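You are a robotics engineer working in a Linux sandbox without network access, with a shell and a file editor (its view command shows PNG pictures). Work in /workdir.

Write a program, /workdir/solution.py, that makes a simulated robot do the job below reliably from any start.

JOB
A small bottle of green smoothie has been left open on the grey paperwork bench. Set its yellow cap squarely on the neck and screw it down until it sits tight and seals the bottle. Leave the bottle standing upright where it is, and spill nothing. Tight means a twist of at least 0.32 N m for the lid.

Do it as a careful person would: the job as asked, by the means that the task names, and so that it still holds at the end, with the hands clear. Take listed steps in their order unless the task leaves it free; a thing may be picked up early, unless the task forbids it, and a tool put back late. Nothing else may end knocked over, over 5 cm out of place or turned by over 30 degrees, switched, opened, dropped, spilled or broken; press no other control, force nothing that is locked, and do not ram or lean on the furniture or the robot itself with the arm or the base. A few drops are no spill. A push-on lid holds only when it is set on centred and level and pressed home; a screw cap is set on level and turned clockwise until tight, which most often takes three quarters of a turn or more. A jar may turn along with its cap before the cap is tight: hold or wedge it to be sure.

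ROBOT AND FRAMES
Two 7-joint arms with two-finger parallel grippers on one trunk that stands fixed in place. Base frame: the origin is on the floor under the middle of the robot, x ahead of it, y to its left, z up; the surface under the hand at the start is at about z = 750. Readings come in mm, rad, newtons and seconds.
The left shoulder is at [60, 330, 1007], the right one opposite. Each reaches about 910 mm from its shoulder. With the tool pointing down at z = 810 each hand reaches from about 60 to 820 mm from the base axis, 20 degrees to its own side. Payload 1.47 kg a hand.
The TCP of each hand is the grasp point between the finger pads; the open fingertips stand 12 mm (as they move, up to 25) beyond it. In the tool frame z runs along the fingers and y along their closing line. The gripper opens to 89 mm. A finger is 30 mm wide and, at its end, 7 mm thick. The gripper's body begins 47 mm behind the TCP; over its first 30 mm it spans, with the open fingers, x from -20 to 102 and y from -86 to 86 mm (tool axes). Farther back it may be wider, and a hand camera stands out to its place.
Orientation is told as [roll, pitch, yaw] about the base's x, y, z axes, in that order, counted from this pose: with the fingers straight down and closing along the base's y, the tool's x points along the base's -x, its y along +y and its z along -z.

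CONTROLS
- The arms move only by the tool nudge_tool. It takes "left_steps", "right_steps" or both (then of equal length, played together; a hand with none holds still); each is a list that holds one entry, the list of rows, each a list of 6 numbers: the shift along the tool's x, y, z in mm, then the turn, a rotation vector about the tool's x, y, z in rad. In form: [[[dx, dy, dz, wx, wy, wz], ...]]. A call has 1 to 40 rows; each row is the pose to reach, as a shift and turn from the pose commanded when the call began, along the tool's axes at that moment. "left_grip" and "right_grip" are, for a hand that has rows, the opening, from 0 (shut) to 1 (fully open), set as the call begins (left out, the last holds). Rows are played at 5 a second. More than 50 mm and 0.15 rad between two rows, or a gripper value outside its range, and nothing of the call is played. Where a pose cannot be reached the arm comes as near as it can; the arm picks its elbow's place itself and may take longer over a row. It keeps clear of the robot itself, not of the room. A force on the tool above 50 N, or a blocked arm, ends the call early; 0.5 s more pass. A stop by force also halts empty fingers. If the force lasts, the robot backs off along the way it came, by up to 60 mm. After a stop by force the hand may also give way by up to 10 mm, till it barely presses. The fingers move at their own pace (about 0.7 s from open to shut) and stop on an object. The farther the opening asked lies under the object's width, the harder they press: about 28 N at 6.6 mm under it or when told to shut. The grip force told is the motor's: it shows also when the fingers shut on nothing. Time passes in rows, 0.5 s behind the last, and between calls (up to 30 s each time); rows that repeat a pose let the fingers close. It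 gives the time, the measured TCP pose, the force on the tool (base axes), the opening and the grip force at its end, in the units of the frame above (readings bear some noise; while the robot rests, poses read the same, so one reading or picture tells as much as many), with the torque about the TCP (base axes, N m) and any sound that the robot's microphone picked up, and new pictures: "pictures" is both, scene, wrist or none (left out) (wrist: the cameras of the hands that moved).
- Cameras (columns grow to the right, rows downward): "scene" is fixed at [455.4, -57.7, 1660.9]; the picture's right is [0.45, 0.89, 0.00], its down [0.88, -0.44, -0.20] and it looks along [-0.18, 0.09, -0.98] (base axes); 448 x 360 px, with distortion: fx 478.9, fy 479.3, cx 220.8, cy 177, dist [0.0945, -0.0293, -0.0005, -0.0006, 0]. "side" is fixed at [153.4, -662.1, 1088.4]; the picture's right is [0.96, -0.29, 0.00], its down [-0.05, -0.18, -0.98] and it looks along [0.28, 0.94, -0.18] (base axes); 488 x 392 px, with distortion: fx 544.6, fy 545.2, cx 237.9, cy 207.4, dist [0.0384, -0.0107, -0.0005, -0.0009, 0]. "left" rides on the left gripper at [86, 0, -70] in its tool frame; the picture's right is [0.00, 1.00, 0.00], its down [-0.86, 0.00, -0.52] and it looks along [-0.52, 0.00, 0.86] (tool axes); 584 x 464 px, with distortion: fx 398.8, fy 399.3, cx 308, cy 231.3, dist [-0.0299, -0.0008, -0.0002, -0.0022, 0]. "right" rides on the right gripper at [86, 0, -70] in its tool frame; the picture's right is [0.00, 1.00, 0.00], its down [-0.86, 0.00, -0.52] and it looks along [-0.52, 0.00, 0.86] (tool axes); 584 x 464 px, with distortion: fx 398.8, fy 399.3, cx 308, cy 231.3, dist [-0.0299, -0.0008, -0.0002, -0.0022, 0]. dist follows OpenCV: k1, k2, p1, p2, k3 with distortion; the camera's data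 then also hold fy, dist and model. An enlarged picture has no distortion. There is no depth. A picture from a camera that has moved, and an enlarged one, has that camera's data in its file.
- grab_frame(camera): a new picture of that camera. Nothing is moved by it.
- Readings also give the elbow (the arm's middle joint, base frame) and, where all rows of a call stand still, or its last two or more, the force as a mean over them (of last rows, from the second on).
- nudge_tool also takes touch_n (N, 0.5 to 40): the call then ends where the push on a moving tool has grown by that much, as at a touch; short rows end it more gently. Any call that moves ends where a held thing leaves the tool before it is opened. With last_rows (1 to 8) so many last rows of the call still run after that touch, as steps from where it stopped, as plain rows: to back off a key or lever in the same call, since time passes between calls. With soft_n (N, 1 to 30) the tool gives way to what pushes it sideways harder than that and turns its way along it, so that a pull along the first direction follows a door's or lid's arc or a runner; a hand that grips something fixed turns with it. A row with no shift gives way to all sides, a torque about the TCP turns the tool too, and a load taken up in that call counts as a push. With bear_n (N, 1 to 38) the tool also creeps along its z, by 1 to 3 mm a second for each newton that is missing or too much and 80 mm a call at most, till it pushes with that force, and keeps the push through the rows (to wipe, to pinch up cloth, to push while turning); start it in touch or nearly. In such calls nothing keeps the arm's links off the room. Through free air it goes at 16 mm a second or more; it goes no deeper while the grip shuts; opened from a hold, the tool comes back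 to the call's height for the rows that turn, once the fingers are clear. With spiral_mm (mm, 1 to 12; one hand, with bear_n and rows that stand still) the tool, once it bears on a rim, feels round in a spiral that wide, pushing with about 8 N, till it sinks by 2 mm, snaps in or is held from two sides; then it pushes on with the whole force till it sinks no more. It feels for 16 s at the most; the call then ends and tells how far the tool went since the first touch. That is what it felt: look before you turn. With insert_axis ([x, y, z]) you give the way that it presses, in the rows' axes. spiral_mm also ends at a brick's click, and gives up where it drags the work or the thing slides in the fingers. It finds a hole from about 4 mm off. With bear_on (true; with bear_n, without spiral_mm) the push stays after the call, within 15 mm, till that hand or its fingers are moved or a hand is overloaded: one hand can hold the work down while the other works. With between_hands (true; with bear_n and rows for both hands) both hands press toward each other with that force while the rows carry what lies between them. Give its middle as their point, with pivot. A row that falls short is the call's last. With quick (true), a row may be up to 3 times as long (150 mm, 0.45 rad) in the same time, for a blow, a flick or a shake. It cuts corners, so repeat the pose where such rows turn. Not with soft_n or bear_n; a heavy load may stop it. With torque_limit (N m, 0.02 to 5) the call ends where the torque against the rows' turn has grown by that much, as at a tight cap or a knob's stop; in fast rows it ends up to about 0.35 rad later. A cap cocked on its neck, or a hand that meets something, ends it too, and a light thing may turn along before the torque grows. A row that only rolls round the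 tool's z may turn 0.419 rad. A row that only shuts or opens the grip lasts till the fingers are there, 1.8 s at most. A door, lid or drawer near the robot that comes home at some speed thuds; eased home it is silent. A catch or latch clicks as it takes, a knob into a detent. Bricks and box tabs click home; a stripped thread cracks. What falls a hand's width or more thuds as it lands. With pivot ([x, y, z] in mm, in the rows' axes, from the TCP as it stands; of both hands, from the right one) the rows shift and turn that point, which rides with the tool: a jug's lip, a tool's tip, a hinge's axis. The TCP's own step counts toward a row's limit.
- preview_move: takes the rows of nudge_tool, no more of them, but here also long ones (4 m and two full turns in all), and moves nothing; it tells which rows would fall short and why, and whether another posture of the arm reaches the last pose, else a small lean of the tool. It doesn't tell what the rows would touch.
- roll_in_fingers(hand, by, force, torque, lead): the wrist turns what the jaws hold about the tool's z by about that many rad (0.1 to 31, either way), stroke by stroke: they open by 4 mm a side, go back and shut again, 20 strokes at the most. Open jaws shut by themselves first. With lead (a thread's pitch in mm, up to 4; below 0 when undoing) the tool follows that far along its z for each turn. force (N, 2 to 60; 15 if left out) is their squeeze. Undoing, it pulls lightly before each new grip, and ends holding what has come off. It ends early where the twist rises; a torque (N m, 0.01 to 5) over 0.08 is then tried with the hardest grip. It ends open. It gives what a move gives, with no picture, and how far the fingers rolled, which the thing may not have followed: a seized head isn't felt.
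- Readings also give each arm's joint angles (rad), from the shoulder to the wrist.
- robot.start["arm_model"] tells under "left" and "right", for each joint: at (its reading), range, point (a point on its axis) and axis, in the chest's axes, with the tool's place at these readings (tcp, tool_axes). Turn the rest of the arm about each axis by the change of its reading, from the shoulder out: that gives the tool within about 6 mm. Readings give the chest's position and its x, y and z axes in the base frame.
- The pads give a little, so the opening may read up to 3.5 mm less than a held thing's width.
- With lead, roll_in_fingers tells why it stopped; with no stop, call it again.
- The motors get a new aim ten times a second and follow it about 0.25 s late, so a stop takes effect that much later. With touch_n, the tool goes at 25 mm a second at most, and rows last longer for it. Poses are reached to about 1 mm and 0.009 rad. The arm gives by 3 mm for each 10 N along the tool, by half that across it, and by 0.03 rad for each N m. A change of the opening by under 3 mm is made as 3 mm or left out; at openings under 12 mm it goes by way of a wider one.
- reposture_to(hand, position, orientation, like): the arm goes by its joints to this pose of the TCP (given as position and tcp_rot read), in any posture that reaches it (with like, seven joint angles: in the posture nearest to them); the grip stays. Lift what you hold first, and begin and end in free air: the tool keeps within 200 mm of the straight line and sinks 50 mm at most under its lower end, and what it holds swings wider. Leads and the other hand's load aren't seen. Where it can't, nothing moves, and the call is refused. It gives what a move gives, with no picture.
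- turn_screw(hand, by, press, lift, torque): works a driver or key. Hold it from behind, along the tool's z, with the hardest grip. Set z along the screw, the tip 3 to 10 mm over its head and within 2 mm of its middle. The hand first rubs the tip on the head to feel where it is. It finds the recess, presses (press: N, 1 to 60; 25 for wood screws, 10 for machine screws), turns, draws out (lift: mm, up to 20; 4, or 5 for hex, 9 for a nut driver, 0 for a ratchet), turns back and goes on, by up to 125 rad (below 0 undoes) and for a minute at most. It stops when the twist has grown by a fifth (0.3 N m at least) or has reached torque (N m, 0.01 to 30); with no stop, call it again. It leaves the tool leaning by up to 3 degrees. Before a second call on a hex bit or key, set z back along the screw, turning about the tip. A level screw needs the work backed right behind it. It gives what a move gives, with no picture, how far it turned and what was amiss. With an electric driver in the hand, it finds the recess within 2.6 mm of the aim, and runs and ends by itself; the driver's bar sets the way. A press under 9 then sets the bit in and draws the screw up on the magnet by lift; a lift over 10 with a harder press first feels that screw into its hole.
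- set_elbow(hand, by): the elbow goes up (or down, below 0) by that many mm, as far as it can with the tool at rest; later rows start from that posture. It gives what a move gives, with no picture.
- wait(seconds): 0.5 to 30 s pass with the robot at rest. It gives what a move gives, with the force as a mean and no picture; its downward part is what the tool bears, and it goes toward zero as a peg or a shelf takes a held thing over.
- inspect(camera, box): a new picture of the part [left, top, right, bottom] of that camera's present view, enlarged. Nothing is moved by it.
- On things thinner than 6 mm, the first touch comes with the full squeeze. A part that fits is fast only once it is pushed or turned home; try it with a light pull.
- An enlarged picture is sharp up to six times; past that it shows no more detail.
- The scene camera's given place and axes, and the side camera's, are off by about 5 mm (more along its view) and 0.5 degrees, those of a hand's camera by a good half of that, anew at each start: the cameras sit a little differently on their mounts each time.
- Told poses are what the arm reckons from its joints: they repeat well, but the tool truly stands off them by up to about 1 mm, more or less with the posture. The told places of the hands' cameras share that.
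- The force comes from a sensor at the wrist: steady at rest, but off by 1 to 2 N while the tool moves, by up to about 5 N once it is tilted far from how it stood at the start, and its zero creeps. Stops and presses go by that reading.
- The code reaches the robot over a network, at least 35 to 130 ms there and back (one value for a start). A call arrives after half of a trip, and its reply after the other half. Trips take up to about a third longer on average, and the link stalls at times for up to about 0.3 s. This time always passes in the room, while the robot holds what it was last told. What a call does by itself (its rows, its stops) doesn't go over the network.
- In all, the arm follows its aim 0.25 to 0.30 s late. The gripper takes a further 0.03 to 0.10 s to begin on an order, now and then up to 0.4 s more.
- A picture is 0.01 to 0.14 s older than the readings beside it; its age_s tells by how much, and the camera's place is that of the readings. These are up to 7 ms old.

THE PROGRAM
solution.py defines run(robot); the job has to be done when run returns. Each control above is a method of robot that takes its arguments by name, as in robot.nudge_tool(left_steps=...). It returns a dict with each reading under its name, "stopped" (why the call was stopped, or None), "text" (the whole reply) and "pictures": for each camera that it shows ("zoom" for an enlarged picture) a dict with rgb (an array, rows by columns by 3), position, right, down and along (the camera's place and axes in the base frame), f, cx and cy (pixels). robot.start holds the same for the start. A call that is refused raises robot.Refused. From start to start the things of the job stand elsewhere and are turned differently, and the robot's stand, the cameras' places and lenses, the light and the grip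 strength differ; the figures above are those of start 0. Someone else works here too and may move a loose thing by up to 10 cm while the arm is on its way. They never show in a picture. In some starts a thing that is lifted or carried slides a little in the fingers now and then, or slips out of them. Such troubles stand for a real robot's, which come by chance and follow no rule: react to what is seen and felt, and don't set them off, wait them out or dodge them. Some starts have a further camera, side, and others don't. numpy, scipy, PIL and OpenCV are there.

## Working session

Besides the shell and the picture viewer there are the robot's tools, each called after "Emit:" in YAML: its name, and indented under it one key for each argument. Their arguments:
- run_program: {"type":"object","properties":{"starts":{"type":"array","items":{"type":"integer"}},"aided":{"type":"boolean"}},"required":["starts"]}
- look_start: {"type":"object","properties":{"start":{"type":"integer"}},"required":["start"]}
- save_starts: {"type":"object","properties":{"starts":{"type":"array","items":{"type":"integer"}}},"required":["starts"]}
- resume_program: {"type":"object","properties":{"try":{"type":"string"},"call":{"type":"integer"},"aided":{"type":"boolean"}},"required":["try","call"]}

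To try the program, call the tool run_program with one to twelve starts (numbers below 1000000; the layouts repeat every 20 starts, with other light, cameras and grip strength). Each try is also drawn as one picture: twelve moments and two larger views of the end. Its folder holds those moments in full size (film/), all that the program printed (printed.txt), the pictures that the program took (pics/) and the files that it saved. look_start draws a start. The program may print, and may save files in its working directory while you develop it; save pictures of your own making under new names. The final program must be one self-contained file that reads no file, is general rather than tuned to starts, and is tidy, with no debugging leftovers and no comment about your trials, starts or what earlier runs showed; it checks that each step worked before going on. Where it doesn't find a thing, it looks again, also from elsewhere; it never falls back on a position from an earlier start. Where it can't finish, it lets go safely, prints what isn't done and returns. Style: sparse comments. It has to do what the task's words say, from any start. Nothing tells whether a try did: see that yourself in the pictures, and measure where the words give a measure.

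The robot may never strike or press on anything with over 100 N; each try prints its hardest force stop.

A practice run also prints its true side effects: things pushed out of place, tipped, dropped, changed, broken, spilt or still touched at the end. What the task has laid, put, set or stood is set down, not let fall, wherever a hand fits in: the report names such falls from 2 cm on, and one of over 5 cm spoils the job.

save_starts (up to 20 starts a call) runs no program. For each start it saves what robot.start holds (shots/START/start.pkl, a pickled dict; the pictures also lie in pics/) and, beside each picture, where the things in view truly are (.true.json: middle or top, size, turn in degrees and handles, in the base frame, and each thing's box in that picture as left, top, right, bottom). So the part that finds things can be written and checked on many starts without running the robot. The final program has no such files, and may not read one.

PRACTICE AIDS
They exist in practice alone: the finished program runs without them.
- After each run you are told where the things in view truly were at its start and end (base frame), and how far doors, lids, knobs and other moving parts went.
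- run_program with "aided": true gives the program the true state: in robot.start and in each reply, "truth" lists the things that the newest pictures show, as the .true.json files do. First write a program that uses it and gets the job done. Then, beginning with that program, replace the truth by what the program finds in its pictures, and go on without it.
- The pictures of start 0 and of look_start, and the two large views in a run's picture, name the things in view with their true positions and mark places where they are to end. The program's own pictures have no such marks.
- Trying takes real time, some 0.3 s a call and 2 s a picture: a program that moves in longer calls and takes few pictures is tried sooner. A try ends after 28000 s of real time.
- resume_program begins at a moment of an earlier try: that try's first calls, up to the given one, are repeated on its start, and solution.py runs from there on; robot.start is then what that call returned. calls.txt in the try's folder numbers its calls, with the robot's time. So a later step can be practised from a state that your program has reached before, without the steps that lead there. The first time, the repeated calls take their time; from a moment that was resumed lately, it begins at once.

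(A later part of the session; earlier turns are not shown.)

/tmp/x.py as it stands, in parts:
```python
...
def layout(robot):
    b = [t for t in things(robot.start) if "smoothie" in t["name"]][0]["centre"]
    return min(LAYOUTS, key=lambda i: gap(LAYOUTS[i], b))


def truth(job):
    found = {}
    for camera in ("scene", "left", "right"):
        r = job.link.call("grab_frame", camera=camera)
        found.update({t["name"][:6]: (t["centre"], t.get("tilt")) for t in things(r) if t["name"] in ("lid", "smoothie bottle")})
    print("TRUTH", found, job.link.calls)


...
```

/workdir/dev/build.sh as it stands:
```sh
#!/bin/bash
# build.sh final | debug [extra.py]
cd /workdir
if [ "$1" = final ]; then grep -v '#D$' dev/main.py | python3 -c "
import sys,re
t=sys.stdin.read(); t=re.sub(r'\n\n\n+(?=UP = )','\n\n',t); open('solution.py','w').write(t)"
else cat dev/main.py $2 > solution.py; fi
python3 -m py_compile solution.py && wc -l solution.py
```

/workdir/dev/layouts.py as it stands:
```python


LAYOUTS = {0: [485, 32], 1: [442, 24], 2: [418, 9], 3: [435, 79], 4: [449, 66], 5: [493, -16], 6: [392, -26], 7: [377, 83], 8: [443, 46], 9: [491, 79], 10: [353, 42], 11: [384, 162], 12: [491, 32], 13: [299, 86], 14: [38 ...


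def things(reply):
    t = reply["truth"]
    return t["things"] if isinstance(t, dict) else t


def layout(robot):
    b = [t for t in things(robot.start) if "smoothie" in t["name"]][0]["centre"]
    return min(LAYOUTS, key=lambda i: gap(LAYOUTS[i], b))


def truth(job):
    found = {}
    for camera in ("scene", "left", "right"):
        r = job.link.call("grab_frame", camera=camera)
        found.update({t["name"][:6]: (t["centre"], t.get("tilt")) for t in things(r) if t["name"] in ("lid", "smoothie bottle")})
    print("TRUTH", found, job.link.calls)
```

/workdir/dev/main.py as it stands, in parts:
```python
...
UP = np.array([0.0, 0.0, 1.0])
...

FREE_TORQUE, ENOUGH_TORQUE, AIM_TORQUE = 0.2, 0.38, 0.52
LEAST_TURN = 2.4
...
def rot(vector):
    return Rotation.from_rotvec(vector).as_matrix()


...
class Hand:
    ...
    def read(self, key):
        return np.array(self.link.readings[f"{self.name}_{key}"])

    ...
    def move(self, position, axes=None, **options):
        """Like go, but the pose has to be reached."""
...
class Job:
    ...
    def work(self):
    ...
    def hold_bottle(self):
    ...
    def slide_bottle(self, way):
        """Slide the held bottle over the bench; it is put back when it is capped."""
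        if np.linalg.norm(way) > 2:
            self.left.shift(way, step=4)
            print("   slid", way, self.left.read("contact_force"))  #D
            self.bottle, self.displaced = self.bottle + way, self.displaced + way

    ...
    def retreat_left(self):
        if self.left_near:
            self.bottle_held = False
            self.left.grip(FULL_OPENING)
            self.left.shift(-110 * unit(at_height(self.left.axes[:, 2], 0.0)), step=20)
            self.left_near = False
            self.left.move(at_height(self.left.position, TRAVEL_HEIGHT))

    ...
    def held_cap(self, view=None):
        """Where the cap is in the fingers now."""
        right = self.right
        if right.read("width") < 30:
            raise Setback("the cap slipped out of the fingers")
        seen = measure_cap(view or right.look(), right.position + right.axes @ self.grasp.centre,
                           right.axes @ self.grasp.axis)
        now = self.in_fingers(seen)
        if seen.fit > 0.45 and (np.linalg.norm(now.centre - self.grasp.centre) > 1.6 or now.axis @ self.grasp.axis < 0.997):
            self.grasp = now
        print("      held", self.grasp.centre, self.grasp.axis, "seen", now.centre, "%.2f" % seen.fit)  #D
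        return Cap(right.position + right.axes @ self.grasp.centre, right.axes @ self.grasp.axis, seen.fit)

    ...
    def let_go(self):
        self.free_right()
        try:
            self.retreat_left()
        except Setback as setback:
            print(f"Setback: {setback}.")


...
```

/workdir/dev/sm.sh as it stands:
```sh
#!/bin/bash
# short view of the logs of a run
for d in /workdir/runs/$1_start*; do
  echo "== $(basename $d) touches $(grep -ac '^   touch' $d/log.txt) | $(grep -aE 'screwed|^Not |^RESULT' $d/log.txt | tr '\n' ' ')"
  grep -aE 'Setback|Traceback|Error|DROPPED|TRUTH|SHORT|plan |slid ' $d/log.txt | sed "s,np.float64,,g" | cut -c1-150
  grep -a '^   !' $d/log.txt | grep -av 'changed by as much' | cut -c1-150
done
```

```bash
cd /workdir; for s in 10 15; do echo "--- $s"; grep -av '^   !' runs/024_start$s/log.txt | cut -c1-150 | sed -n 8,70p; done
```

```text
--- 10
   held 53.6 27.4 [0.3 0.5 0.1]
      collar [351.36  40.64 882.54] 0.89 guess [351.13  40.97 878.5 ] score 0.85
      collar [354.5   40.7  877.37] 1.00 guess [355.63  42.47 877.  ] score 0.82
      collar [354.03  38.53 879.13] 0.98 guess [354.13  37.97 877.  ] score 0.88
   calibration [354.12  40.12  -1.66  -0.25  -3.31] misfit [-0.38  0.16 -0.    0.04 -0.41 -0.    0.33  0.24  0.  ]
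      loose [ 389.65 -112.15  755.29] [ 0. -0.  1.] 1.00 2
DROPPED cap late [70, -70, 0]
   plan spin 0.0 lean 0.00 room 22 gap 246
      take 170 [ 459.65 -182.15  755.29] [ 0. -0.  1.] 0.00
Setback: the cap is no longer where it was.
      collar [353.28  40.19 882.73] 0.93 guess [352.62  41.62 875.5 ] score 0.88
      loose [ 390.01 -112.28  755.38] [ 0. -0.  1.] 1.00 2
   plan spin 0.0 lean 0.00 room 22 gap 157
      take 170 [ 389.88 -111.61  756.63] [ 0. -0.  1.] 1.00
      take 70 [ 389.91 -111.    757.2 ] [0. 0. 1.] 1.00
      take 20 [ 389.61 -110.22  756.94] [0. 0. 1.] 1.00
      way up: fits 1.00 0.71 contrast -0.37
   gripped [ 389.6 -110.2  777.6] 40.5 27.6 [0.  0.1 0.3]
      held [ 0.  -0.  19.9] [ 0. -0. -1.] seen [-0.59 -0.   20.38] 0.76
      held [ 0.  -0.  19.9] [ 0. -0. -1.] seen [-1.09  0.   21.03] 0.82
      collar [353.27  40.4  882.53] 0.96 guess [353.33  40.05 878.5 ] score 0.88
      held [-1.18  0.   21.21] [ 0. -0. -1.] seen [-1.18  0.   21.21] 0.82
   touch 904.6 [353.8  39.2 925.8] [-0.3 -0.2  0.7] [ 0.04 -0.05  0.  ]
   touch 904.4 [352.8  39.9 925.6] [-0.2 -0.1  0.6] [ 0.01 -0.03  0.  ]
   touch 904.4 [352.4  38.7 925.6] [0.  0.  0.3] [0.02 0.   0.  ]
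   touch 904.5 [353.6  37.6 925.7] [-0.1 -0.6  0.8] [0.08 0.   0.  ]
   touch 904.3 [354.8  37.7 925.5] [0.  0.1 0.9] [-0.02  0.04  0.01]
   touch 904.2 [354.8  39.1 925.4] [-0.2 -0.2  0.6] [ 0.01 -0.01  0.  ]
   touch 896.0 [353.5  40.7 917.2] [-0.5 -0.1  0.3] [-0.04 -0.01  0.  ]
      held [-1.18  0.   21.21] [ 0. -0. -1.] seen [-1.3   0.   21.61] 0.77
      on neck: both [353.9   40.29 896.1 ] 0.99 alone [355.05  41.16 894.72] [0. 0. 1.] 0.91
   on neck [353.9   40.29 896.1 ] [0. 0. 1.] 0.99 [353.35  40.1  883.  ]
   twist 4.50 1.68 [353.8  41.1 912.5] [-1.  -0.3  5. ] 0.390
   twist 4.58 1.76 [353.7  41.1 912.4] [-0.8 -0.4  5. ] 0.480
   twist 4.66 1.83 [353.7  41.1 912.4] [-0.7 -0.5  6.6] 0.580
      on neck: both [353.91  39.76 894.35] 1.00 alone [355.8   37.03 897.14] [ 0.13 -0.18  0.97] 0.89
   end [353.91  39.76 894.35] [0. 0. 1.] 1.00 [353.35  40.1  883.  ]
RESULT True 0.58
--- 15
   held 53.5 26.5 [0.8 0.2 2.3]
      collar [381.85  33.85 881.11] 1.00 guess [382.5   34.24 875.5 ] score 0.79
      collar [373.87  32.1  877.62] 0.94 guess [373.5   32.74 874.  ] score 0.80
      collar [377.35  40.15 878.83] 0.98 guess [378.    38.74 878.5 ] score 0.82
   calibration [378.29  35.44   4.68   0.83  -3.81] misfit [-0.27  0.07 -0.01  0.07 -0.27  0.01  0.2   0.2  -0.  ]
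      loose [439.17 -59.37 755.49] [0. 0. 1.] 1.00 2
DROPPED cap late [-20, -25, 0]
   plan spin 0.0 lean 0.00 room 22 gap 127
      take 170 [419.17 -84.37 755.49] [0. 0. 1.] 0.00
Setback: the cap is no longer where it was.
      collar [378.12  35.42 883.33] 1.00 guess [378.29  35.44 880.  ] score 0.84
      loose [439.66 -59.64 756.48] [ 0. -0.  1.] 1.00 2
   plan spin 0.0 lean 0.00 room 22 gap 113
      take 170 [439.41 -59.84 757.09] [ 0. -0.  1.] 1.00
      take 70 [439.54 -59.62 757.56] [0. 0. 1.] 1.00
      take 20 [439.46 -59.38 757.39] [0. 0. 1.] 1.00
      way up: fits 1.00 0.76 contrast -0.27
   gripped [438.9 -58.7 777.7] 40.4 27.9 [ 0.1 -0.1  0.3]
      held [-0.5 -0.  22.8] [ 0. -0. -1.] seen [-0.5 -0.  22.8] 0.69
      held [-0.5 -0.  22.8] [ 0. -0. -1.] seen [-0.19 -0.   22.2 ] 0.82
      collar [378.18  35.52 882.67] 1.00 guess [378.06  35.6  878.5 ] score 0.92
      held [-0.5 -0.  22.8] [ 0. -0. -1.] seen [ 0.1  -0.   22.17] 0.82
   touch 904.4 [377.9  34.9 927.2] [-0.1 -0.2  0.7] [0.03 0.01 0.01]
   touch 904.0 [376.9  35.9 926.8] [-0.3 -0.1  0.4] [ 0.04 -0.03  0.  ]
   touch 904.2 [377.1  34.5 927. ] [-0.3 -0.3  0.8] [0.03 0.   0.01]
   touch 904.2 [377.9  33.8 927. ] [-0.1 -0.2  0.7] [ 0.04 -0.02  0.  ]
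   touch 904.1 [379.7  34.3 926.9] [-0.2  0.   0.9] [ 0.03 -0.03  0.  ]
   touch 903.9 [379.5  35.9 926.7] [0.  0.1 0.8] [ 0.01 -0.02  0.  ]
   touch 895.3 [377.8  36.5 918.1] [-0.8 -0.3  1. ] [ 0.02 -0.01 -0.01]
      held [-0.5 -0.  22.8] [ 0. -0. -1.] seen [-0.31 -0.   22.16] 0.77
      on neck: both [378.62  35.26 896.13] 1.00 alone [379.83  36.03 894.86] [0. 0. 1.] 0.92
   on neck [378.62  35.26 896.13] [0. 0. 1.] 1.00 [378.15  35.46 883.  ]
   twist 4.50 1.68 [378.2  36.2 913.5] [-2.2 -1.4  7.5] 0.390
   twist 4.58 1.76 [378.   35.9 913.5] [-1.4  0.5  4.9] 0.490
   twist 4.66 1.84 [378.3  36.5 913.5] [-1.2  0.4  6.4] 0.420
   twist 4.74 1.92 [378.1  36.7 913.5] [-0.9  0.2  6.4] 0.560
      on neck: both [379.03  37.8  894.46] 1.00 alone [380.81  34.18 897.45] [ 0.13 -0.24  0.96] 0.84
   end [379.03  37.8  894.46] [0. 0. 1.] 1.00 [378.15  35.46 883.  ]
RESULT True 0.56
```

```bash
cd /workdir; python3 - <<'E'
p='dev/main.py'; t=open(p).read()
def rep(a,b,n=1):
    global t
    assert t.count(a)==n,(a,t.count(a)); t=t.replace(a,b)
rep("0.2, 0.38, 0.52","0.2, 0.38, 0.48")
rep("""        if seen.fit > 0.45 and (np.linalg.norm(now.centre - self.grasp.centre) > 1.6 or now.axis @ self.grasp.axis < 0.997):
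""","""        slid = np.linalg.norm(now.centre - self.grasp.centre) > 2.2 or now.axis @ self.grasp.axis < 0.997
        if slid and seen.fit > 0.45:
""")
open(p,'w').write(t)
E
cat > dev/x5.py <<'E'


def run(robot):
    """Faked early binding, short strokes, a cap set on askew."""
    import sys; sys.stdout = open("log.txt", "w", buffering=1)
    n = layout(robot); j = Job(robot); r = j.right
    g = globals(); screw, aim, regrip = j.screw_cap, j.aim_at_neck, j.regrip_on_neck
    def binding():
        j.screw_cap = screw; g["LEAST_TURN"] = 6
        try: screw()
        finally: g["LEAST_TURN"] = 2.4; truth(j)
    def short():
        g["ROLL_LIMIT"] = 1.0
        try: screw()
        finally: g["ROLL_LIMIT"] = 2.8
    def askew():
        j.aim_at_neck = aim; aim()
        c = r.position + r.axes @ j.grasp.centre; axes = rot([0.0, 0.14, 0]) @ r.axes
        r.move(c + 2 * UP - axes @ j.grasp.centre, axes); print("DROPPED askew")
    def no_regrip():
        j.regrip_on_neck = regrip; truth(j)
    if n in (0, 11): j.screw_cap = binding
    if n == 8: j.screw_cap = short
    if n in (12, 18): j.aim_at_neck = askew
    if n == 18: j.regrip_on_neck = no_regrip
    try: print("RESULT", j.work(), j.torque)
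    except Hopeless as e: print("RESULT hopeless", e); j.let_go()
E
cat dev/layouts.py dev/x5.py > /tmp/x.py; dev/build.sh debug /tmp/x.py
```

```text
1035 solution.py
```

Emit:
run_program:
  starts: [0,11,8,12,18]
  aided: true

```text
start 0: the program ran to its end; ended at 165 s after 139 calls; force stops 0; side effects: none; picture: runs/025_start0/film.png
truly, at the start (base frame, mm): smoothie bottle middle [485.0, 32.0, 824.0], turned -87.0 degrees; lid middle [440.0, -60.0, 757.0], turned 180.0 degrees; set of invoices middle [625.0, -280.0, 756.0], turned -90.0 degrees; set of invoices middle [625.0, -280.0, 752.0], turned -92.0 degrees; set of order forms middle [625.0, -110.0, 752.0], turned -88.0 degrees
truly, at the end (base frame, mm): smoothie bottle middle [486.0, 31.0, 824.0], turned -84.0 degrees; lid middle [486.0, 31.0, 894.0], turned -82.0 degrees; training certificate middle [625.0, 230.0, 750.0], its own corners [[524.0, 309.0, 751.0], [517.0, 161.0, 750.0], [726.0, 151.0, 750.0], [734.0, 298.0, 750.0]], 100% lying open; set of contract pages middle [625.0, 60.0, 752.0], turned -92.0 degrees; set of order forms middle [625.0, -110.0, 752.0], turned -88.0 degrees; printing calculator zero key middle [755.0, 35.0, 785.0], slid to -0.0 (shut 0.0, open 2.0); printing calculator total key middle [755.0, 10.0, 785.0], slid to -0.0 (shut 0.0, open 2.0); training certificate middle [625.0, 395.0, 750.0], its own corners [[519.0, 466.0, 750.0], [522.0, 318.0, 750.0], [732.0, 323.0, 750.0], [728.0, 471.0, 751.0]], 100% lying open; printing calculator one key middle [780.0, 35.0, 785.0], slid to -0.0 (shut 0.0, open 2.0); label printer print key middle [833.0, 147.0, 838.0], slid to -0.0 (shut 0.0, open 2.0); set of invoices middle [625.0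, -280.0, 756.0], turned -90.0 degrees; set of invoices middle [625.0, -280.0, 752.0], turned -92.0 degrees; printing calculator two key middle [780.0, 10.0, 785.0], slid to -0.0 (shut 0.0, open 2.0); printing calculator four key middle [805.0, 35.0, 785.0], slid to -0.0 (shut 0.0, open 2.0); label printer middle [865.0, 200.0, 792.0], turned -90.0 degrees; label printer lid middle [909.0, 200.0, 858.0], turned to -0.0 degrees (shut 0.0, open 100.0)
truly, parts that move: printing calculator zero key slides from 0 (shut) to 2 (open) mm: -0 at the start, -0 to -0 on the way, -0 at the end; label printer print key slides from 0 (shut) to 2 (open) mm: -0 at the start, -0 to -0 on the way, -0 at the end; printing calculator total key slides from 0 (shut) to 2 (open) mm: -0 at the start, -0 to -0 on the way, -0 at the end; printing calculator one key slides from 0 (shut) to 2 (open) mm: -0 at the start, -0 to -0 on the way, -0 at the end; printing calculator two key slides from 0 (shut) to 2 (open) mm: -0 at the start, -0 to -0 on the way, -0 at the end; printing calculator four key slides from 0 (shut) to 2 (open) mm: -0 at the start, -0 to -0 on the way, -0 at the end; printing calculator three key slides from 0 (shut) to 2 (open) mm: -0 at the start, -0 to -0 on the way, -0 at the end; printing calculator five key slides from 0 (shut) to 2 (open) mm: -0 at the start, -0 to -0 on the way, -0 at the end

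start 11: the program ran to its end; ended at 161 s after 127 calls; force stops 0; side effects: none; picture: runs/025_start11/film.png
truly, at the start (base frame, mm): smoothie bottle middle [384.0, 162.0, 824.0], turned -17.0 degrees; lid middle [440.0, -60.0, 757.0], turned 180.0 degrees; set of order forms middle [625.0, -110.0, 752.0], turned -88.0 degrees; set of contract pages middle [625.0, 60.0, 752.0], turned -92.0 degrees; training certificate middle [625.0, 230.0, 750.0], its own corners [[524.0, 309.0, 751.0], [517.0, 161.0, 750.0], [726.0, 151.0, 750.0], [734.0, 298.0, 750.0]], 100% lying open; printing calculator power switch middle [759.0, -87.0, 787.0], turned to -12.0 degrees (shut -12.0, open 12.0); printing calculator total key middle [755.0, 10.0, 785.0], slid to -0.0 (shut 0.0, open 2.0); set of invoices middle [625.0, -280.0, 756.0], turned -90.0 degrees; printing calculator zero key middle [755.0, 35.0, 785.0], slid to -0.0 (shut 0.0, open 2.0); set of invoices middle [625.0, -280.0, 752.0], turned -92.0 degrees; training certificate middle [625.0, 395.0, 750.0], its own corners [[519.0, 466.0, 750.0], [522.0, 318.0, 750.0], [732.0, 323.0, 750.0], [728.0, 471.0, 751.0]], 100% lying open; printing calculator plus key middle [780.0, -40.0, 785.0], slid to -0.0 (shut 0.0, open 2.0); printing calculator three key middle [780.0, -15.0, 785.0], slid to -0.0 (shut 0.0, open 2.0); printing calculator two key middle [780.0, 10.0, 785.0], slid to -0.0 (shut 0.0, open 2.0); printing calculator one key middle [780.0, 35.0, 785.0], slid to -0.0 (shut 0.0, open 2.0); printing calculator times key middle [805.0, -40.0, 785.0], slid to -0.0 (shut 0.0, open 2.0)
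truly, at the end (base frame, mm): smoothie bottle middle [384.0, 162.0, 824.0], turned -17.0 degrees; lid middle [384.0, 162.0, 894.0], turned -83.0 degrees; training certificate middle [625.0, 230.0, 750.0], its own corners [[524.0, 309.0, 751.0], [517.0, 161.0, 750.0], [726.0, 151.0, 750.0], [734.0, 298.0, 750.0]], 100% lying open; training certificate middle [625.0, 395.0, 750.0], its own corners [[519.0, 466.0, 750.0], [522.0, 318.0, 750.0], [732.0, 323.0, 750.0], [728.0, 471.0, 751.0]], 100% lying open; set of contract pages middle [625.0, 60.0, 752.0], turned -92.0 degrees; set of order forms middle [625.0, -110.0, 752.0], turned -88.0 degrees; pencil middle [622.0, 540.0, 753.0], turned -179.0 degrees; pencil middle [622.0, 570.0, 753.0], turned 178.0 degrees; pencil middle [622.0, 600.0, 753.0], turned -176.0 degrees
truly, parts that move: printing calculator power switch turns from -12 (shut) to 12 (open) degrees: -12 at the start, -12 to -12 on the way, -12 at the end; printing calculator total key slides from 0 (shut) to 2 (open) mm: -0 at the start, -0 to -0 on the way, -0 at the end; printing calculator zero key slides from 0 (shut) to 2 (open) mm: -0 at the start, -0 to -0 on the way, -0 at the end; printing calculator plus key slides from 0 (shut) to 2 (open) mm: -0 at the start, -0 to -0 on the way, -0 at the end; printing calculator three key slides from 0 (shut) to 2 (open) mm: -0 at the start, -0 to -0 on the way, -0 at the end; printing calculator two key slides from 0 (shut) to 2 (open) mm: -0 at the start, -0 to -0 on the way, -0 at the end; printing calculator one key slides from 0 (shut) to 2 (open) mm: -0 at the start, -0 to -0 on the way, -0 at the end; printing calculator times key slides from 0 (shut) to 2 (open) mm: -0 at the start, -0 to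 -0 on the way, -0 at the end

start 8: the program ran to its end; ended at 126 s after 105 calls; force stops 0; side effects: none; picture: runs/025_start8/film.png
truly, at the start (base frame, mm): smoothie bottle middle [443.0, 46.0, 824.0], turned -151.0 degrees; lid middle [440.0, -60.0, 757.0], turned 180.0 degrees; set of order forms middle [625.0, -110.0, 752.0], turned -88.0 degrees; training certificate middle [625.0, 230.0, 750.0], its own corners [[524.0, 309.0, 751.0], [517.0, 161.0, 750.0], [726.0, 151.0, 750.0], [734.0, 298.0, 750.0]], 100% lying open; set of invoices middle [625.0, -280.0, 756.0], turned -90.0 degrees; set of invoices middle [625.0, -280.0, 752.0], turned -92.0 degrees; set of contract pages middle [625.0, 60.0, 752.0], turned -92.0 degrees; training certificate middle [625.0, 395.0, 750.0], its own corners [[519.0, 466.0, 750.0], [522.0, 318.0, 750.0], [732.0, 323.0, 750.0], [728.0, 471.0, 751.0]], 100% lying open; printing calculator power switch middle [759.0, -87.0, 787.0], turned to -12.0 degrees (shut -12.0, open 12.0); printing calculator total key middle [755.0, 10.0, 785.0], slid to -0.0 (shut 0.0, open 2.0); printing calculator plus key middle [780.0, -40.0, 785.0], slid to -0.0 (shut 0.0, open 2.0)
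truly, at the end (base frame, mm): smoothie bottle middle [444.0, 45.0, 824.0], turned -149.0 degrees; lid middle [444.0, 45.0, 894.0], turned -73.0 degrees; training certificate middle [625.0, 230.0, 750.0], its own corners [[524.0, 309.0, 751.0], [517.0, 161.0, 750.0], [726.0, 151.0, 750.0], [734.0, 298.0, 750.0]], 100% lying open; set of contract pages middle [625.0, 60.0, 752.0], turned -92.0 degrees; set of order forms middle [625.0, -110.0, 752.0], turned -88.0 degrees; printing calculator zero key middle [755.0, 35.0, 785.0], slid to -0.0 (shut 0.0, open 2.0); training certificate middle [625.0, 395.0, 750.0], its own corners [[519.0, 466.0, 750.0], [522.0, 318.0, 750.0], [732.0, 323.0, 750.0], [728.0, 471.0, 751.0]], 100% lying open; printing calculator total key middle [755.0, 10.0, 785.0], slid to -0.0 (shut 0.0, open 2.0); set of invoices middle [625.0, -280.0, 756.0], turned -90.0 degrees; printing calculator one key middle [780.0, 35.0, 785.0], slid to -0.0 (shut 0.0, open 2.0); set of invoices middle [625.0, -280.0, 752.0], turned -92.0 degrees; printing calculator two key middle [780.0, 10.0, 785.0], slid to -0.0 (shut 0.0, open 2.0); printing calculator power switch middle [759.0, -87.0, 787.0], turned to -12.0 degrees (shut -12.0, open 12.0); printing calculator three key middle [780.0, -15.0, 785.0], slid to -0.0 (shut 0.0, open 2.0); printing calculator plus key middle [780.0, -40.0, 785.0], slid to -0.0 (shut 0.0, open 2.0)
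truly, parts that move: printing calculator power switch turns from -12 (shut) to 12 (open) degrees: -12 at the start, -12 to -12 on the way, -12 at the end; printing calculator total key slides from 0 (shut) to 2 (open) mm: -0 at the start, -0 to -0 on the way, -0 at the end; printing calculator plus key slides from 0 (shut) to 2 (open) mm: -0 at the start, -0 to -0 on the way, -0 at the end; label printer print key slides from 0 (shut) to 2 (open) mm: -0 at the start, -0 to -0 on the way, -0 at the end; printing calculator zero key slides from 0 (shut) to 2 (open) mm: -0 at the start, -0 to -0 on the way, -0 at the end; printing calculator one key slides from 0 (shut) to 2 (open) mm: -0 at the start, -0 to -0 on the way, -0 at the end; printing calculator two key slides from 0 (shut) to 2 (open) mm: -0 at the start, -0 to -0 on the way, -0 at the end; printing calculator four key slides from 0 (shut) to 2 (open) mm: -0 at the start, -0 to -0 on the way, -0 at the end

start 12: the program ran to its end; ended at 99 s after 80 calls; force stops 0; side effects: none; picture: runs/025_start12/film.png
truly, at the start (base frame, mm): smoothie bottle middle [491.0, 32.0, 824.0], turned -8.0 degrees; lid middle [490.0, -60.0, 757.0], turned 180.0 degrees; training certificate middle [675.0, 230.0, 750.0], its own corners [[574.0, 309.0, 751.0], [567.0, 161.0, 750.0], [776.0, 151.0, 750.0], [784.0, 298.0, 750.0]], 100% lying open; set of invoices middle [675.0, -280.0, 756.0], turned -90.0 degrees; set of order forms middle [675.0, -110.0, 752.0], turned -88.0 degrees; set of invoices middle [675.0, -280.0, 752.0], turned -92.0 degrees; set of contract pages middle [675.0, 60.0, 752.0], turned -92.0 degrees; training certificate middle [675.0, 395.0, 750.0], its own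 corners [[569.0, 466.0, 750.0], [572.0, 318.0, 750.0], [782.0, 323.0, 750.0], [778.0, 471.0, 751.0]], 100% lying open
truly, at the end (base frame, mm): smoothie bottle middle [491.0, 32.0, 824.0], turned -8.0 degrees; lid middle [491.0, 32.0, 894.0], turned -79.0 degrees; set of contract pages middle [675.0, 60.0, 752.0], turned -92.0 degrees; training certificate middle [675.0, 230.0, 750.0], its own corners [[574.0, 309.0, 751.0], [567.0, 161.0, 750.0], [776.0, 151.0, 750.0], [784.0, 298.0, 750.0]], 100% lying open; set of order forms middle [675.0, -110.0, 752.0], turned -88.0 degrees; printing calculator zero key middle [805.0, 35.0, 785.0], slid to -0.0 (shut 0.0, open 2.0); training certificate middle [675.0, 395.0, 750.0], its own corners [[569.0, 466.0, 750.0], [572.0, 318.0, 750.0], [782.0, 323.0, 750.0], [778.0, 471.0, 751.0]], 100% lying open; printing calculator total key middle [805.0, 10.0, 785.0], slid to -0.0 (shut 0.0, open 2.0); set of invoices middle [675.0, -280.0, 756.0], turned -90.0 degrees; set of invoices middle [675.0, -280.0, 752.0], turned -92.0 degrees; printing calculator one key middle [830.0, 35.0, 785.0], slid to -0.0 (shut 0.0, open 2.0); printing calculator power switch middle [809.0, -87.0, 787.0], turned to -12.0 degrees (shut -12.0, open 12.0); printing calculator two key middle [830.0, 10.0, 785.0], slid to -0.0 (shut 0.0, open 2.0); label printer print key middle [883.0, 147.0, 838.0], slid to -0.0 (shut 0.0, open 2.0); printing calculator three key middle [830.0, -15.0, 785.0], slid to -0.0 (shut 0.0, open 2.0); printing calculator four key middle [855.0, 35.0, 785.0], slid to -0.0 (shut 0.0, open 2.0)
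truly, parts that move: printing calculator zero key slides from 0 (shut) to 2 (open) mm: -0 at the start, -0 to -0 on the way, -0 at the end; printing calculator total key slides from 0 (shut) to 2 (open) mm: -0 at the start, -0 to -0 on the way, -0 at the end; printing calculator one key slides from 0 (shut) to 2 (open) mm: -0 at the start, -0 to -0 on the way, -0 at the end; printing calculator two key slides from 0 (shut) to 2 (open) mm: -0 at the start, -0 to -0 on the way, -0 at the end; printing calculator four key slides from 0 (shut) to 2 (open) mm: -0 at the start, -0 to -0 on the way, -0 at the end; printing calculator three key slides from 0 (shut) to 2 (open) mm: -0 at the start, -0 to -0 on the way, -0 at the end; printing calculator five key slides from 0 (shut) to 2 (open) mm: -0 at the start, -0 to -0 on the way, -0 at the end; printing calculator plus key slides from 0 (shut) to 2 (open) mm: -0 at the start, -0 to -0 on the way, -0 at the end

start 18: the program ran to its end; ended at 105 s after 90 calls; force stops 0; side effects: none; picture: runs/025_start18/film.png
truly, at the start (base frame, mm): smoothie bottle middle [497.0, 119.0, 824.0], turned 23.0 degrees; lid middle [490.0, -10.0, 757.0], turned 180.0 degrees; set of order forms middle [675.0, -60.0, 752.0], turned -88.0 degrees; set of invoices middle [675.0, -230.0, 756.0], turned -90.0 degrees; set of invoices middle [675.0, -230.0, 752.0], turned -92.0 degrees; set of contract pages middle [675.0, 110.0, 752.0], turned -92.0 degrees; printing calculator power switch middle [809.0, -37.0, 787.0], turned to -12.0 degrees (shut -12.0, open 12.0)
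truly, at the end (base frame, mm): smoothie bottle middle [494.0, 119.0, 824.0], turned 21.0 degrees; lid middle [494.0, 119.0, 894.0], turned -149.0 degrees; training certificate middle [675.0, 280.0, 750.0], its own corners [[574.0, 359.0, 751.0], [567.0, 211.0, 750.0], [776.0, 201.0, 750.0], [784.0, 348.0, 750.0]], 100% lying open; set of contract pages middle [675.0, 110.0, 752.0], turned -92.0 degrees; set of order forms middle [675.0, -60.0, 752.0], turned -88.0 degrees; training certificate middle [675.0, 445.0, 750.0], its own corners [[569.0, 516.0, 750.0], [572.0, 368.0, 750.0], [782.0, 373.0, 750.0], [778.0, 521.0, 751.0]], 100% lying open; printing calculator zero key middle [805.0, 85.0, 785.0], slid to -0.0 (shut 0.0, open 2.0); printing calculator total key middle [805.0, 60.0, 785.0], slid to -0.0 (shut 0.0, open 2.0); printing calculator power switch middle [809.0, -37.0, 787.0], turned to -12.0 degrees (shut -12.0, open 12.0); set of invoices middle [675.0, -230.0, 756.0], turned -90.0 degrees; set of invoices middle [675.0, -230.0, 752.0], turned -92.0 degrees; printing calculator one key middle [830.0, 85.0, 785.0], slid to -0.0 (shut 0.0, open 2.0); printing calculator two key middle [830.0, 60.0, 785.0], slid to -0.0 (shut 0.0, open 2.0); printing calculator plus key middle [830.0, 10.0, 785.0], slid to -0.0 (shut 0.0, open 2.0); printing calculator three key middle [830.0, 35.0, 785.0], slid to -0.0 (shut 0.0, open 2.0); printing calculator five key middle [855.0, 60.0, 785.0], slid to -0.0 (shut 0.0, open 2.0)
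truly, parts that move: printing calculator power switch turns from -12 (shut) to 12 (open) degrees: -12 at the start, -12 to -12 on the way, -12 at the end; label printer print key slides from 0 (shut) to 2 (open) mm: -0 at the start, -0 to -0 on the way, -0 at the end; printing calculator zero key slides from 0 (shut) to 2 (open) mm: -0 at the start, -0 to -0 on the way, -0 at the end; printing calculator total key slides from 0 (shut) to 2 (open) mm: -0 at the start, -0 to -0 on the way, -0 at the end; printing calculator one key slides from 0 (shut) to 2 (open) mm: -0 at the start, -0 to -0 on the way, -0 at the end; printing calculator two key slides from 0 (shut) to 2 (open) mm: -0 at the start, -0 to -0 on the way, -0 at the end; printing calculator four key slides from 0 (shut) to 2 (open) mm: -0 at the start, -0 to -0 on the way, -0 at the end; printing calculator three key slides from 0 (shut) to 2 (open) mm: -0 at the start, -0 to -0 on the way, -0 at the end
```

```bash
cd /workdir; dev/sm.sh 025; for s in 0 8 18; do echo "--- $s"; grep -aE 'twist|touch|on neck \[|end|Setback|gripped' runs/025_start$s/log.txt | cut -c1-130 ; done
```

```text
== 025_start0 touches 7 | RESULT True 0.57 
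   plan spin -0.5 lean 0.00 room 22 gap 104
TRUTH {'smooth': ([486.0, 31.0, 824.0], 0), 'lid': ([487.0, 32.0, 897.0], 0)} 74
Setback: the cap binds too early.
   plan spin 1.0 lean 0.00 room 22 gap 0
== 025_start11 touches 2 | RESULT True 0.51 
   plan spin 0.0 lean 0.00 room 22 gap 228
TRUTH {'smooth': ([384.0, 162.0, 824.0], 0), 'lid': ([384.0, 163.0, 897.0], 0)} 71
Setback: the cap binds too early.
   plan spin -0.1 lean 0.00 room 22 gap 0
== 025_start12 touches 1 | RESULT True 0.5599999999999999 
   plan spin -0.2 lean 0.15 room 22 gap 91
DROPPED askew
== 025_start18 touches 1 | RESULT True 0.49 
   plan spin 0.0 lean 0.00 room 22 gap 128
DROPPED askew
TRUTH {'smooth': ([494.0, 118.0, 824.0], 0), 'lid': ([494.0, 117.0, 899.0], 8)} 48
Setback: the cap is not tight yet.
== 025_start8 touches 2 | RESULT True 0.49 
   plan spin -0.1 lean 0.00 room 22 gap 106
Setback: the cap is not tight yet.
Setback: the cap is not tight yet.
--- 0
   gripped [439.5 -60.4 777.8] 40.0 28.1 [-0.1  0.   0.1]
   touch 905.5 [486.6  30.  925.6] [-0.1 -0.3  0.7] [0.02 0.01 0.  ]
   touch 897.2 [485.7  31.3 917.3] [0.  0.  0.6] [-0.03 -0.05  0.  ]
   on neck [486.2   31.14 896.88] [0. 0. 1.] 1.00 [485.67  30.83 883.  ]
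   twist 4.50 1.73 [485.2  32.4 914.3] [-2.2  0.2  5.5] 0.380
Setback: the cap binds too early.
   gripped [486.7  30.5 915.9] 40.3 28.0 [-0.6 -0.2  0.3]
   touch 904.6 [485.9  31.  924.3] [ 0.  -0.1  0.3] [0.01 0.02 0.  ]
   touch 904.6 [484.4  32.  924.3] [-0.2  0.1  0.5] [-0.02 -0.02  0.  ]
   touch 904.6 [484.5  30.7 924.3] [ 0.2 -0.2  0.4] [0.02 0.   0.  ]
   touch 904.4 [484.8  29.8 924.1] [-0.1 -0.1  0.4] [-0.01  0.    0.  ]
   touch 896.4 [486.3  30.  916.1] [-0.2  0.1  0.8] [-0.07  0.09  0.  ]
   on neck [485.98  31.44 896.66] [0. 0. 1.] 1.00 [485.68  30.95 883.  ]
   twist 4.50 1.50 [485.5  32.1 913.5] [-1.2 -1.1  5.7] 0.360
   twist 4.58 1.57 [485.4  32.2 913.5] [-1.  -1.8  5.4] 0.470
   twist 4.66 1.64 [485.4  32.1 913.4] [-1.5 -1.9  5.3] 0.570
   end [485.1   30.79 894.66] [0. 0. 1.] 1.00 [485.68  30.95 883.  ]
--- 8
   gripped [439.5 -59.2 778.1] 40.4 28.0 [-0.3 -0.2  0.4]
   touch 905.8 [445.5  45.6 926. ] [-0.3 -0.7  0.8] [ 0.11 -0.02  0.  ]
   touch 897.4 [444.2  46.2 917.6] [-0.2  0.4  1. ] [ 0.02 -0.06  0.01]
   on neck [444.45  45.5  897.5 ] [0. 0. 1.] 0.94 [444.54  45.36 883.  ]
Setback: the cap is not tight yet.
   on neck [444.79  45.46 896.34] [0. 0. 1.] 0.96 [444.54  45.36 883.  ]
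Setback: the cap is not tight yet.
   on neck [444.68  45.19 894.87] [0. 0. 1.] 0.92 [444.54  45.36 883.  ]
   twist 4.50 -0.56 [444.2  45.4 915.2] [-1.7 -1.8  5.6] 0.400
   twist 4.58 -0.49 [443.9  45.1 915.1] [-2.1 -1.6  5.1] 0.490
   end [444.32  45.46 894.62] [0. 0. 1.] 1.00 [444.54  45.36 883.  ]
--- 18
   gripped [489.9  -9.4 777.9] 39.9 27.9 [ 0.  -0.2  0. ]
   touch 899.4 [496.8 118.4 919.4] [ 0.  -0.3 -0.1] [ 0.03  0.   -0.01]
Setback: the cap is not tight yet.
   on neck [493.17 118.99 897.19] [0. 0. 1.] 1.00 [493.33 118.27 883.  ]
   twist 5.70 1.77 [494.  118.9 913.8] [-0.8 -2.   6.4] 0.400
   twist 5.78 1.84 [494.1 119.2 913.8] [-1.1 -2.   5.4] 0.490
   end [492.93 118.73 894.85] [0. 0. 1.] 1.00 [493.33 118.27 883.  ]
```

```bash
cd /workdir; cat > dev/x6.py <<'E'


def run(robot):
    """The bottle is really moved after the first pictures."""
    import sys; sys.stdout = open("log.txt", "w", buffering=1)
    n = layout(robot); k = Job(robot)
    way = {13: [-60, 80, 0], 16: [0, 100, 0], 18: [20, 98, 0], 5: [-93, -36, 0], 2: [-58, -81, 0], 6: [-62, -78, 0], 19: [-90, 0, 0], 10: [-70, -70, 0]}[n]
    k.hold_bottle(); k.slide_bottle(np.array(way, float)); k.retreat_left()
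    k.left.move(k.left.position + [0, 60, 80])
    j = Job(robot); j.link.readings.update(k.link.readings); j.left_level = True
    print("DROPPED moved bottle", way); truth(j)
    try: print("RESULT", j.work(), j.torque)
    except Hopeless as e: print("RESULT hopeless", e); j.let_go()
E
cat dev/layouts.py dev/x6.py > /tmp/x.py; dev/build.sh debug /tmp/x.py
```

```text
1021 solution.py
```

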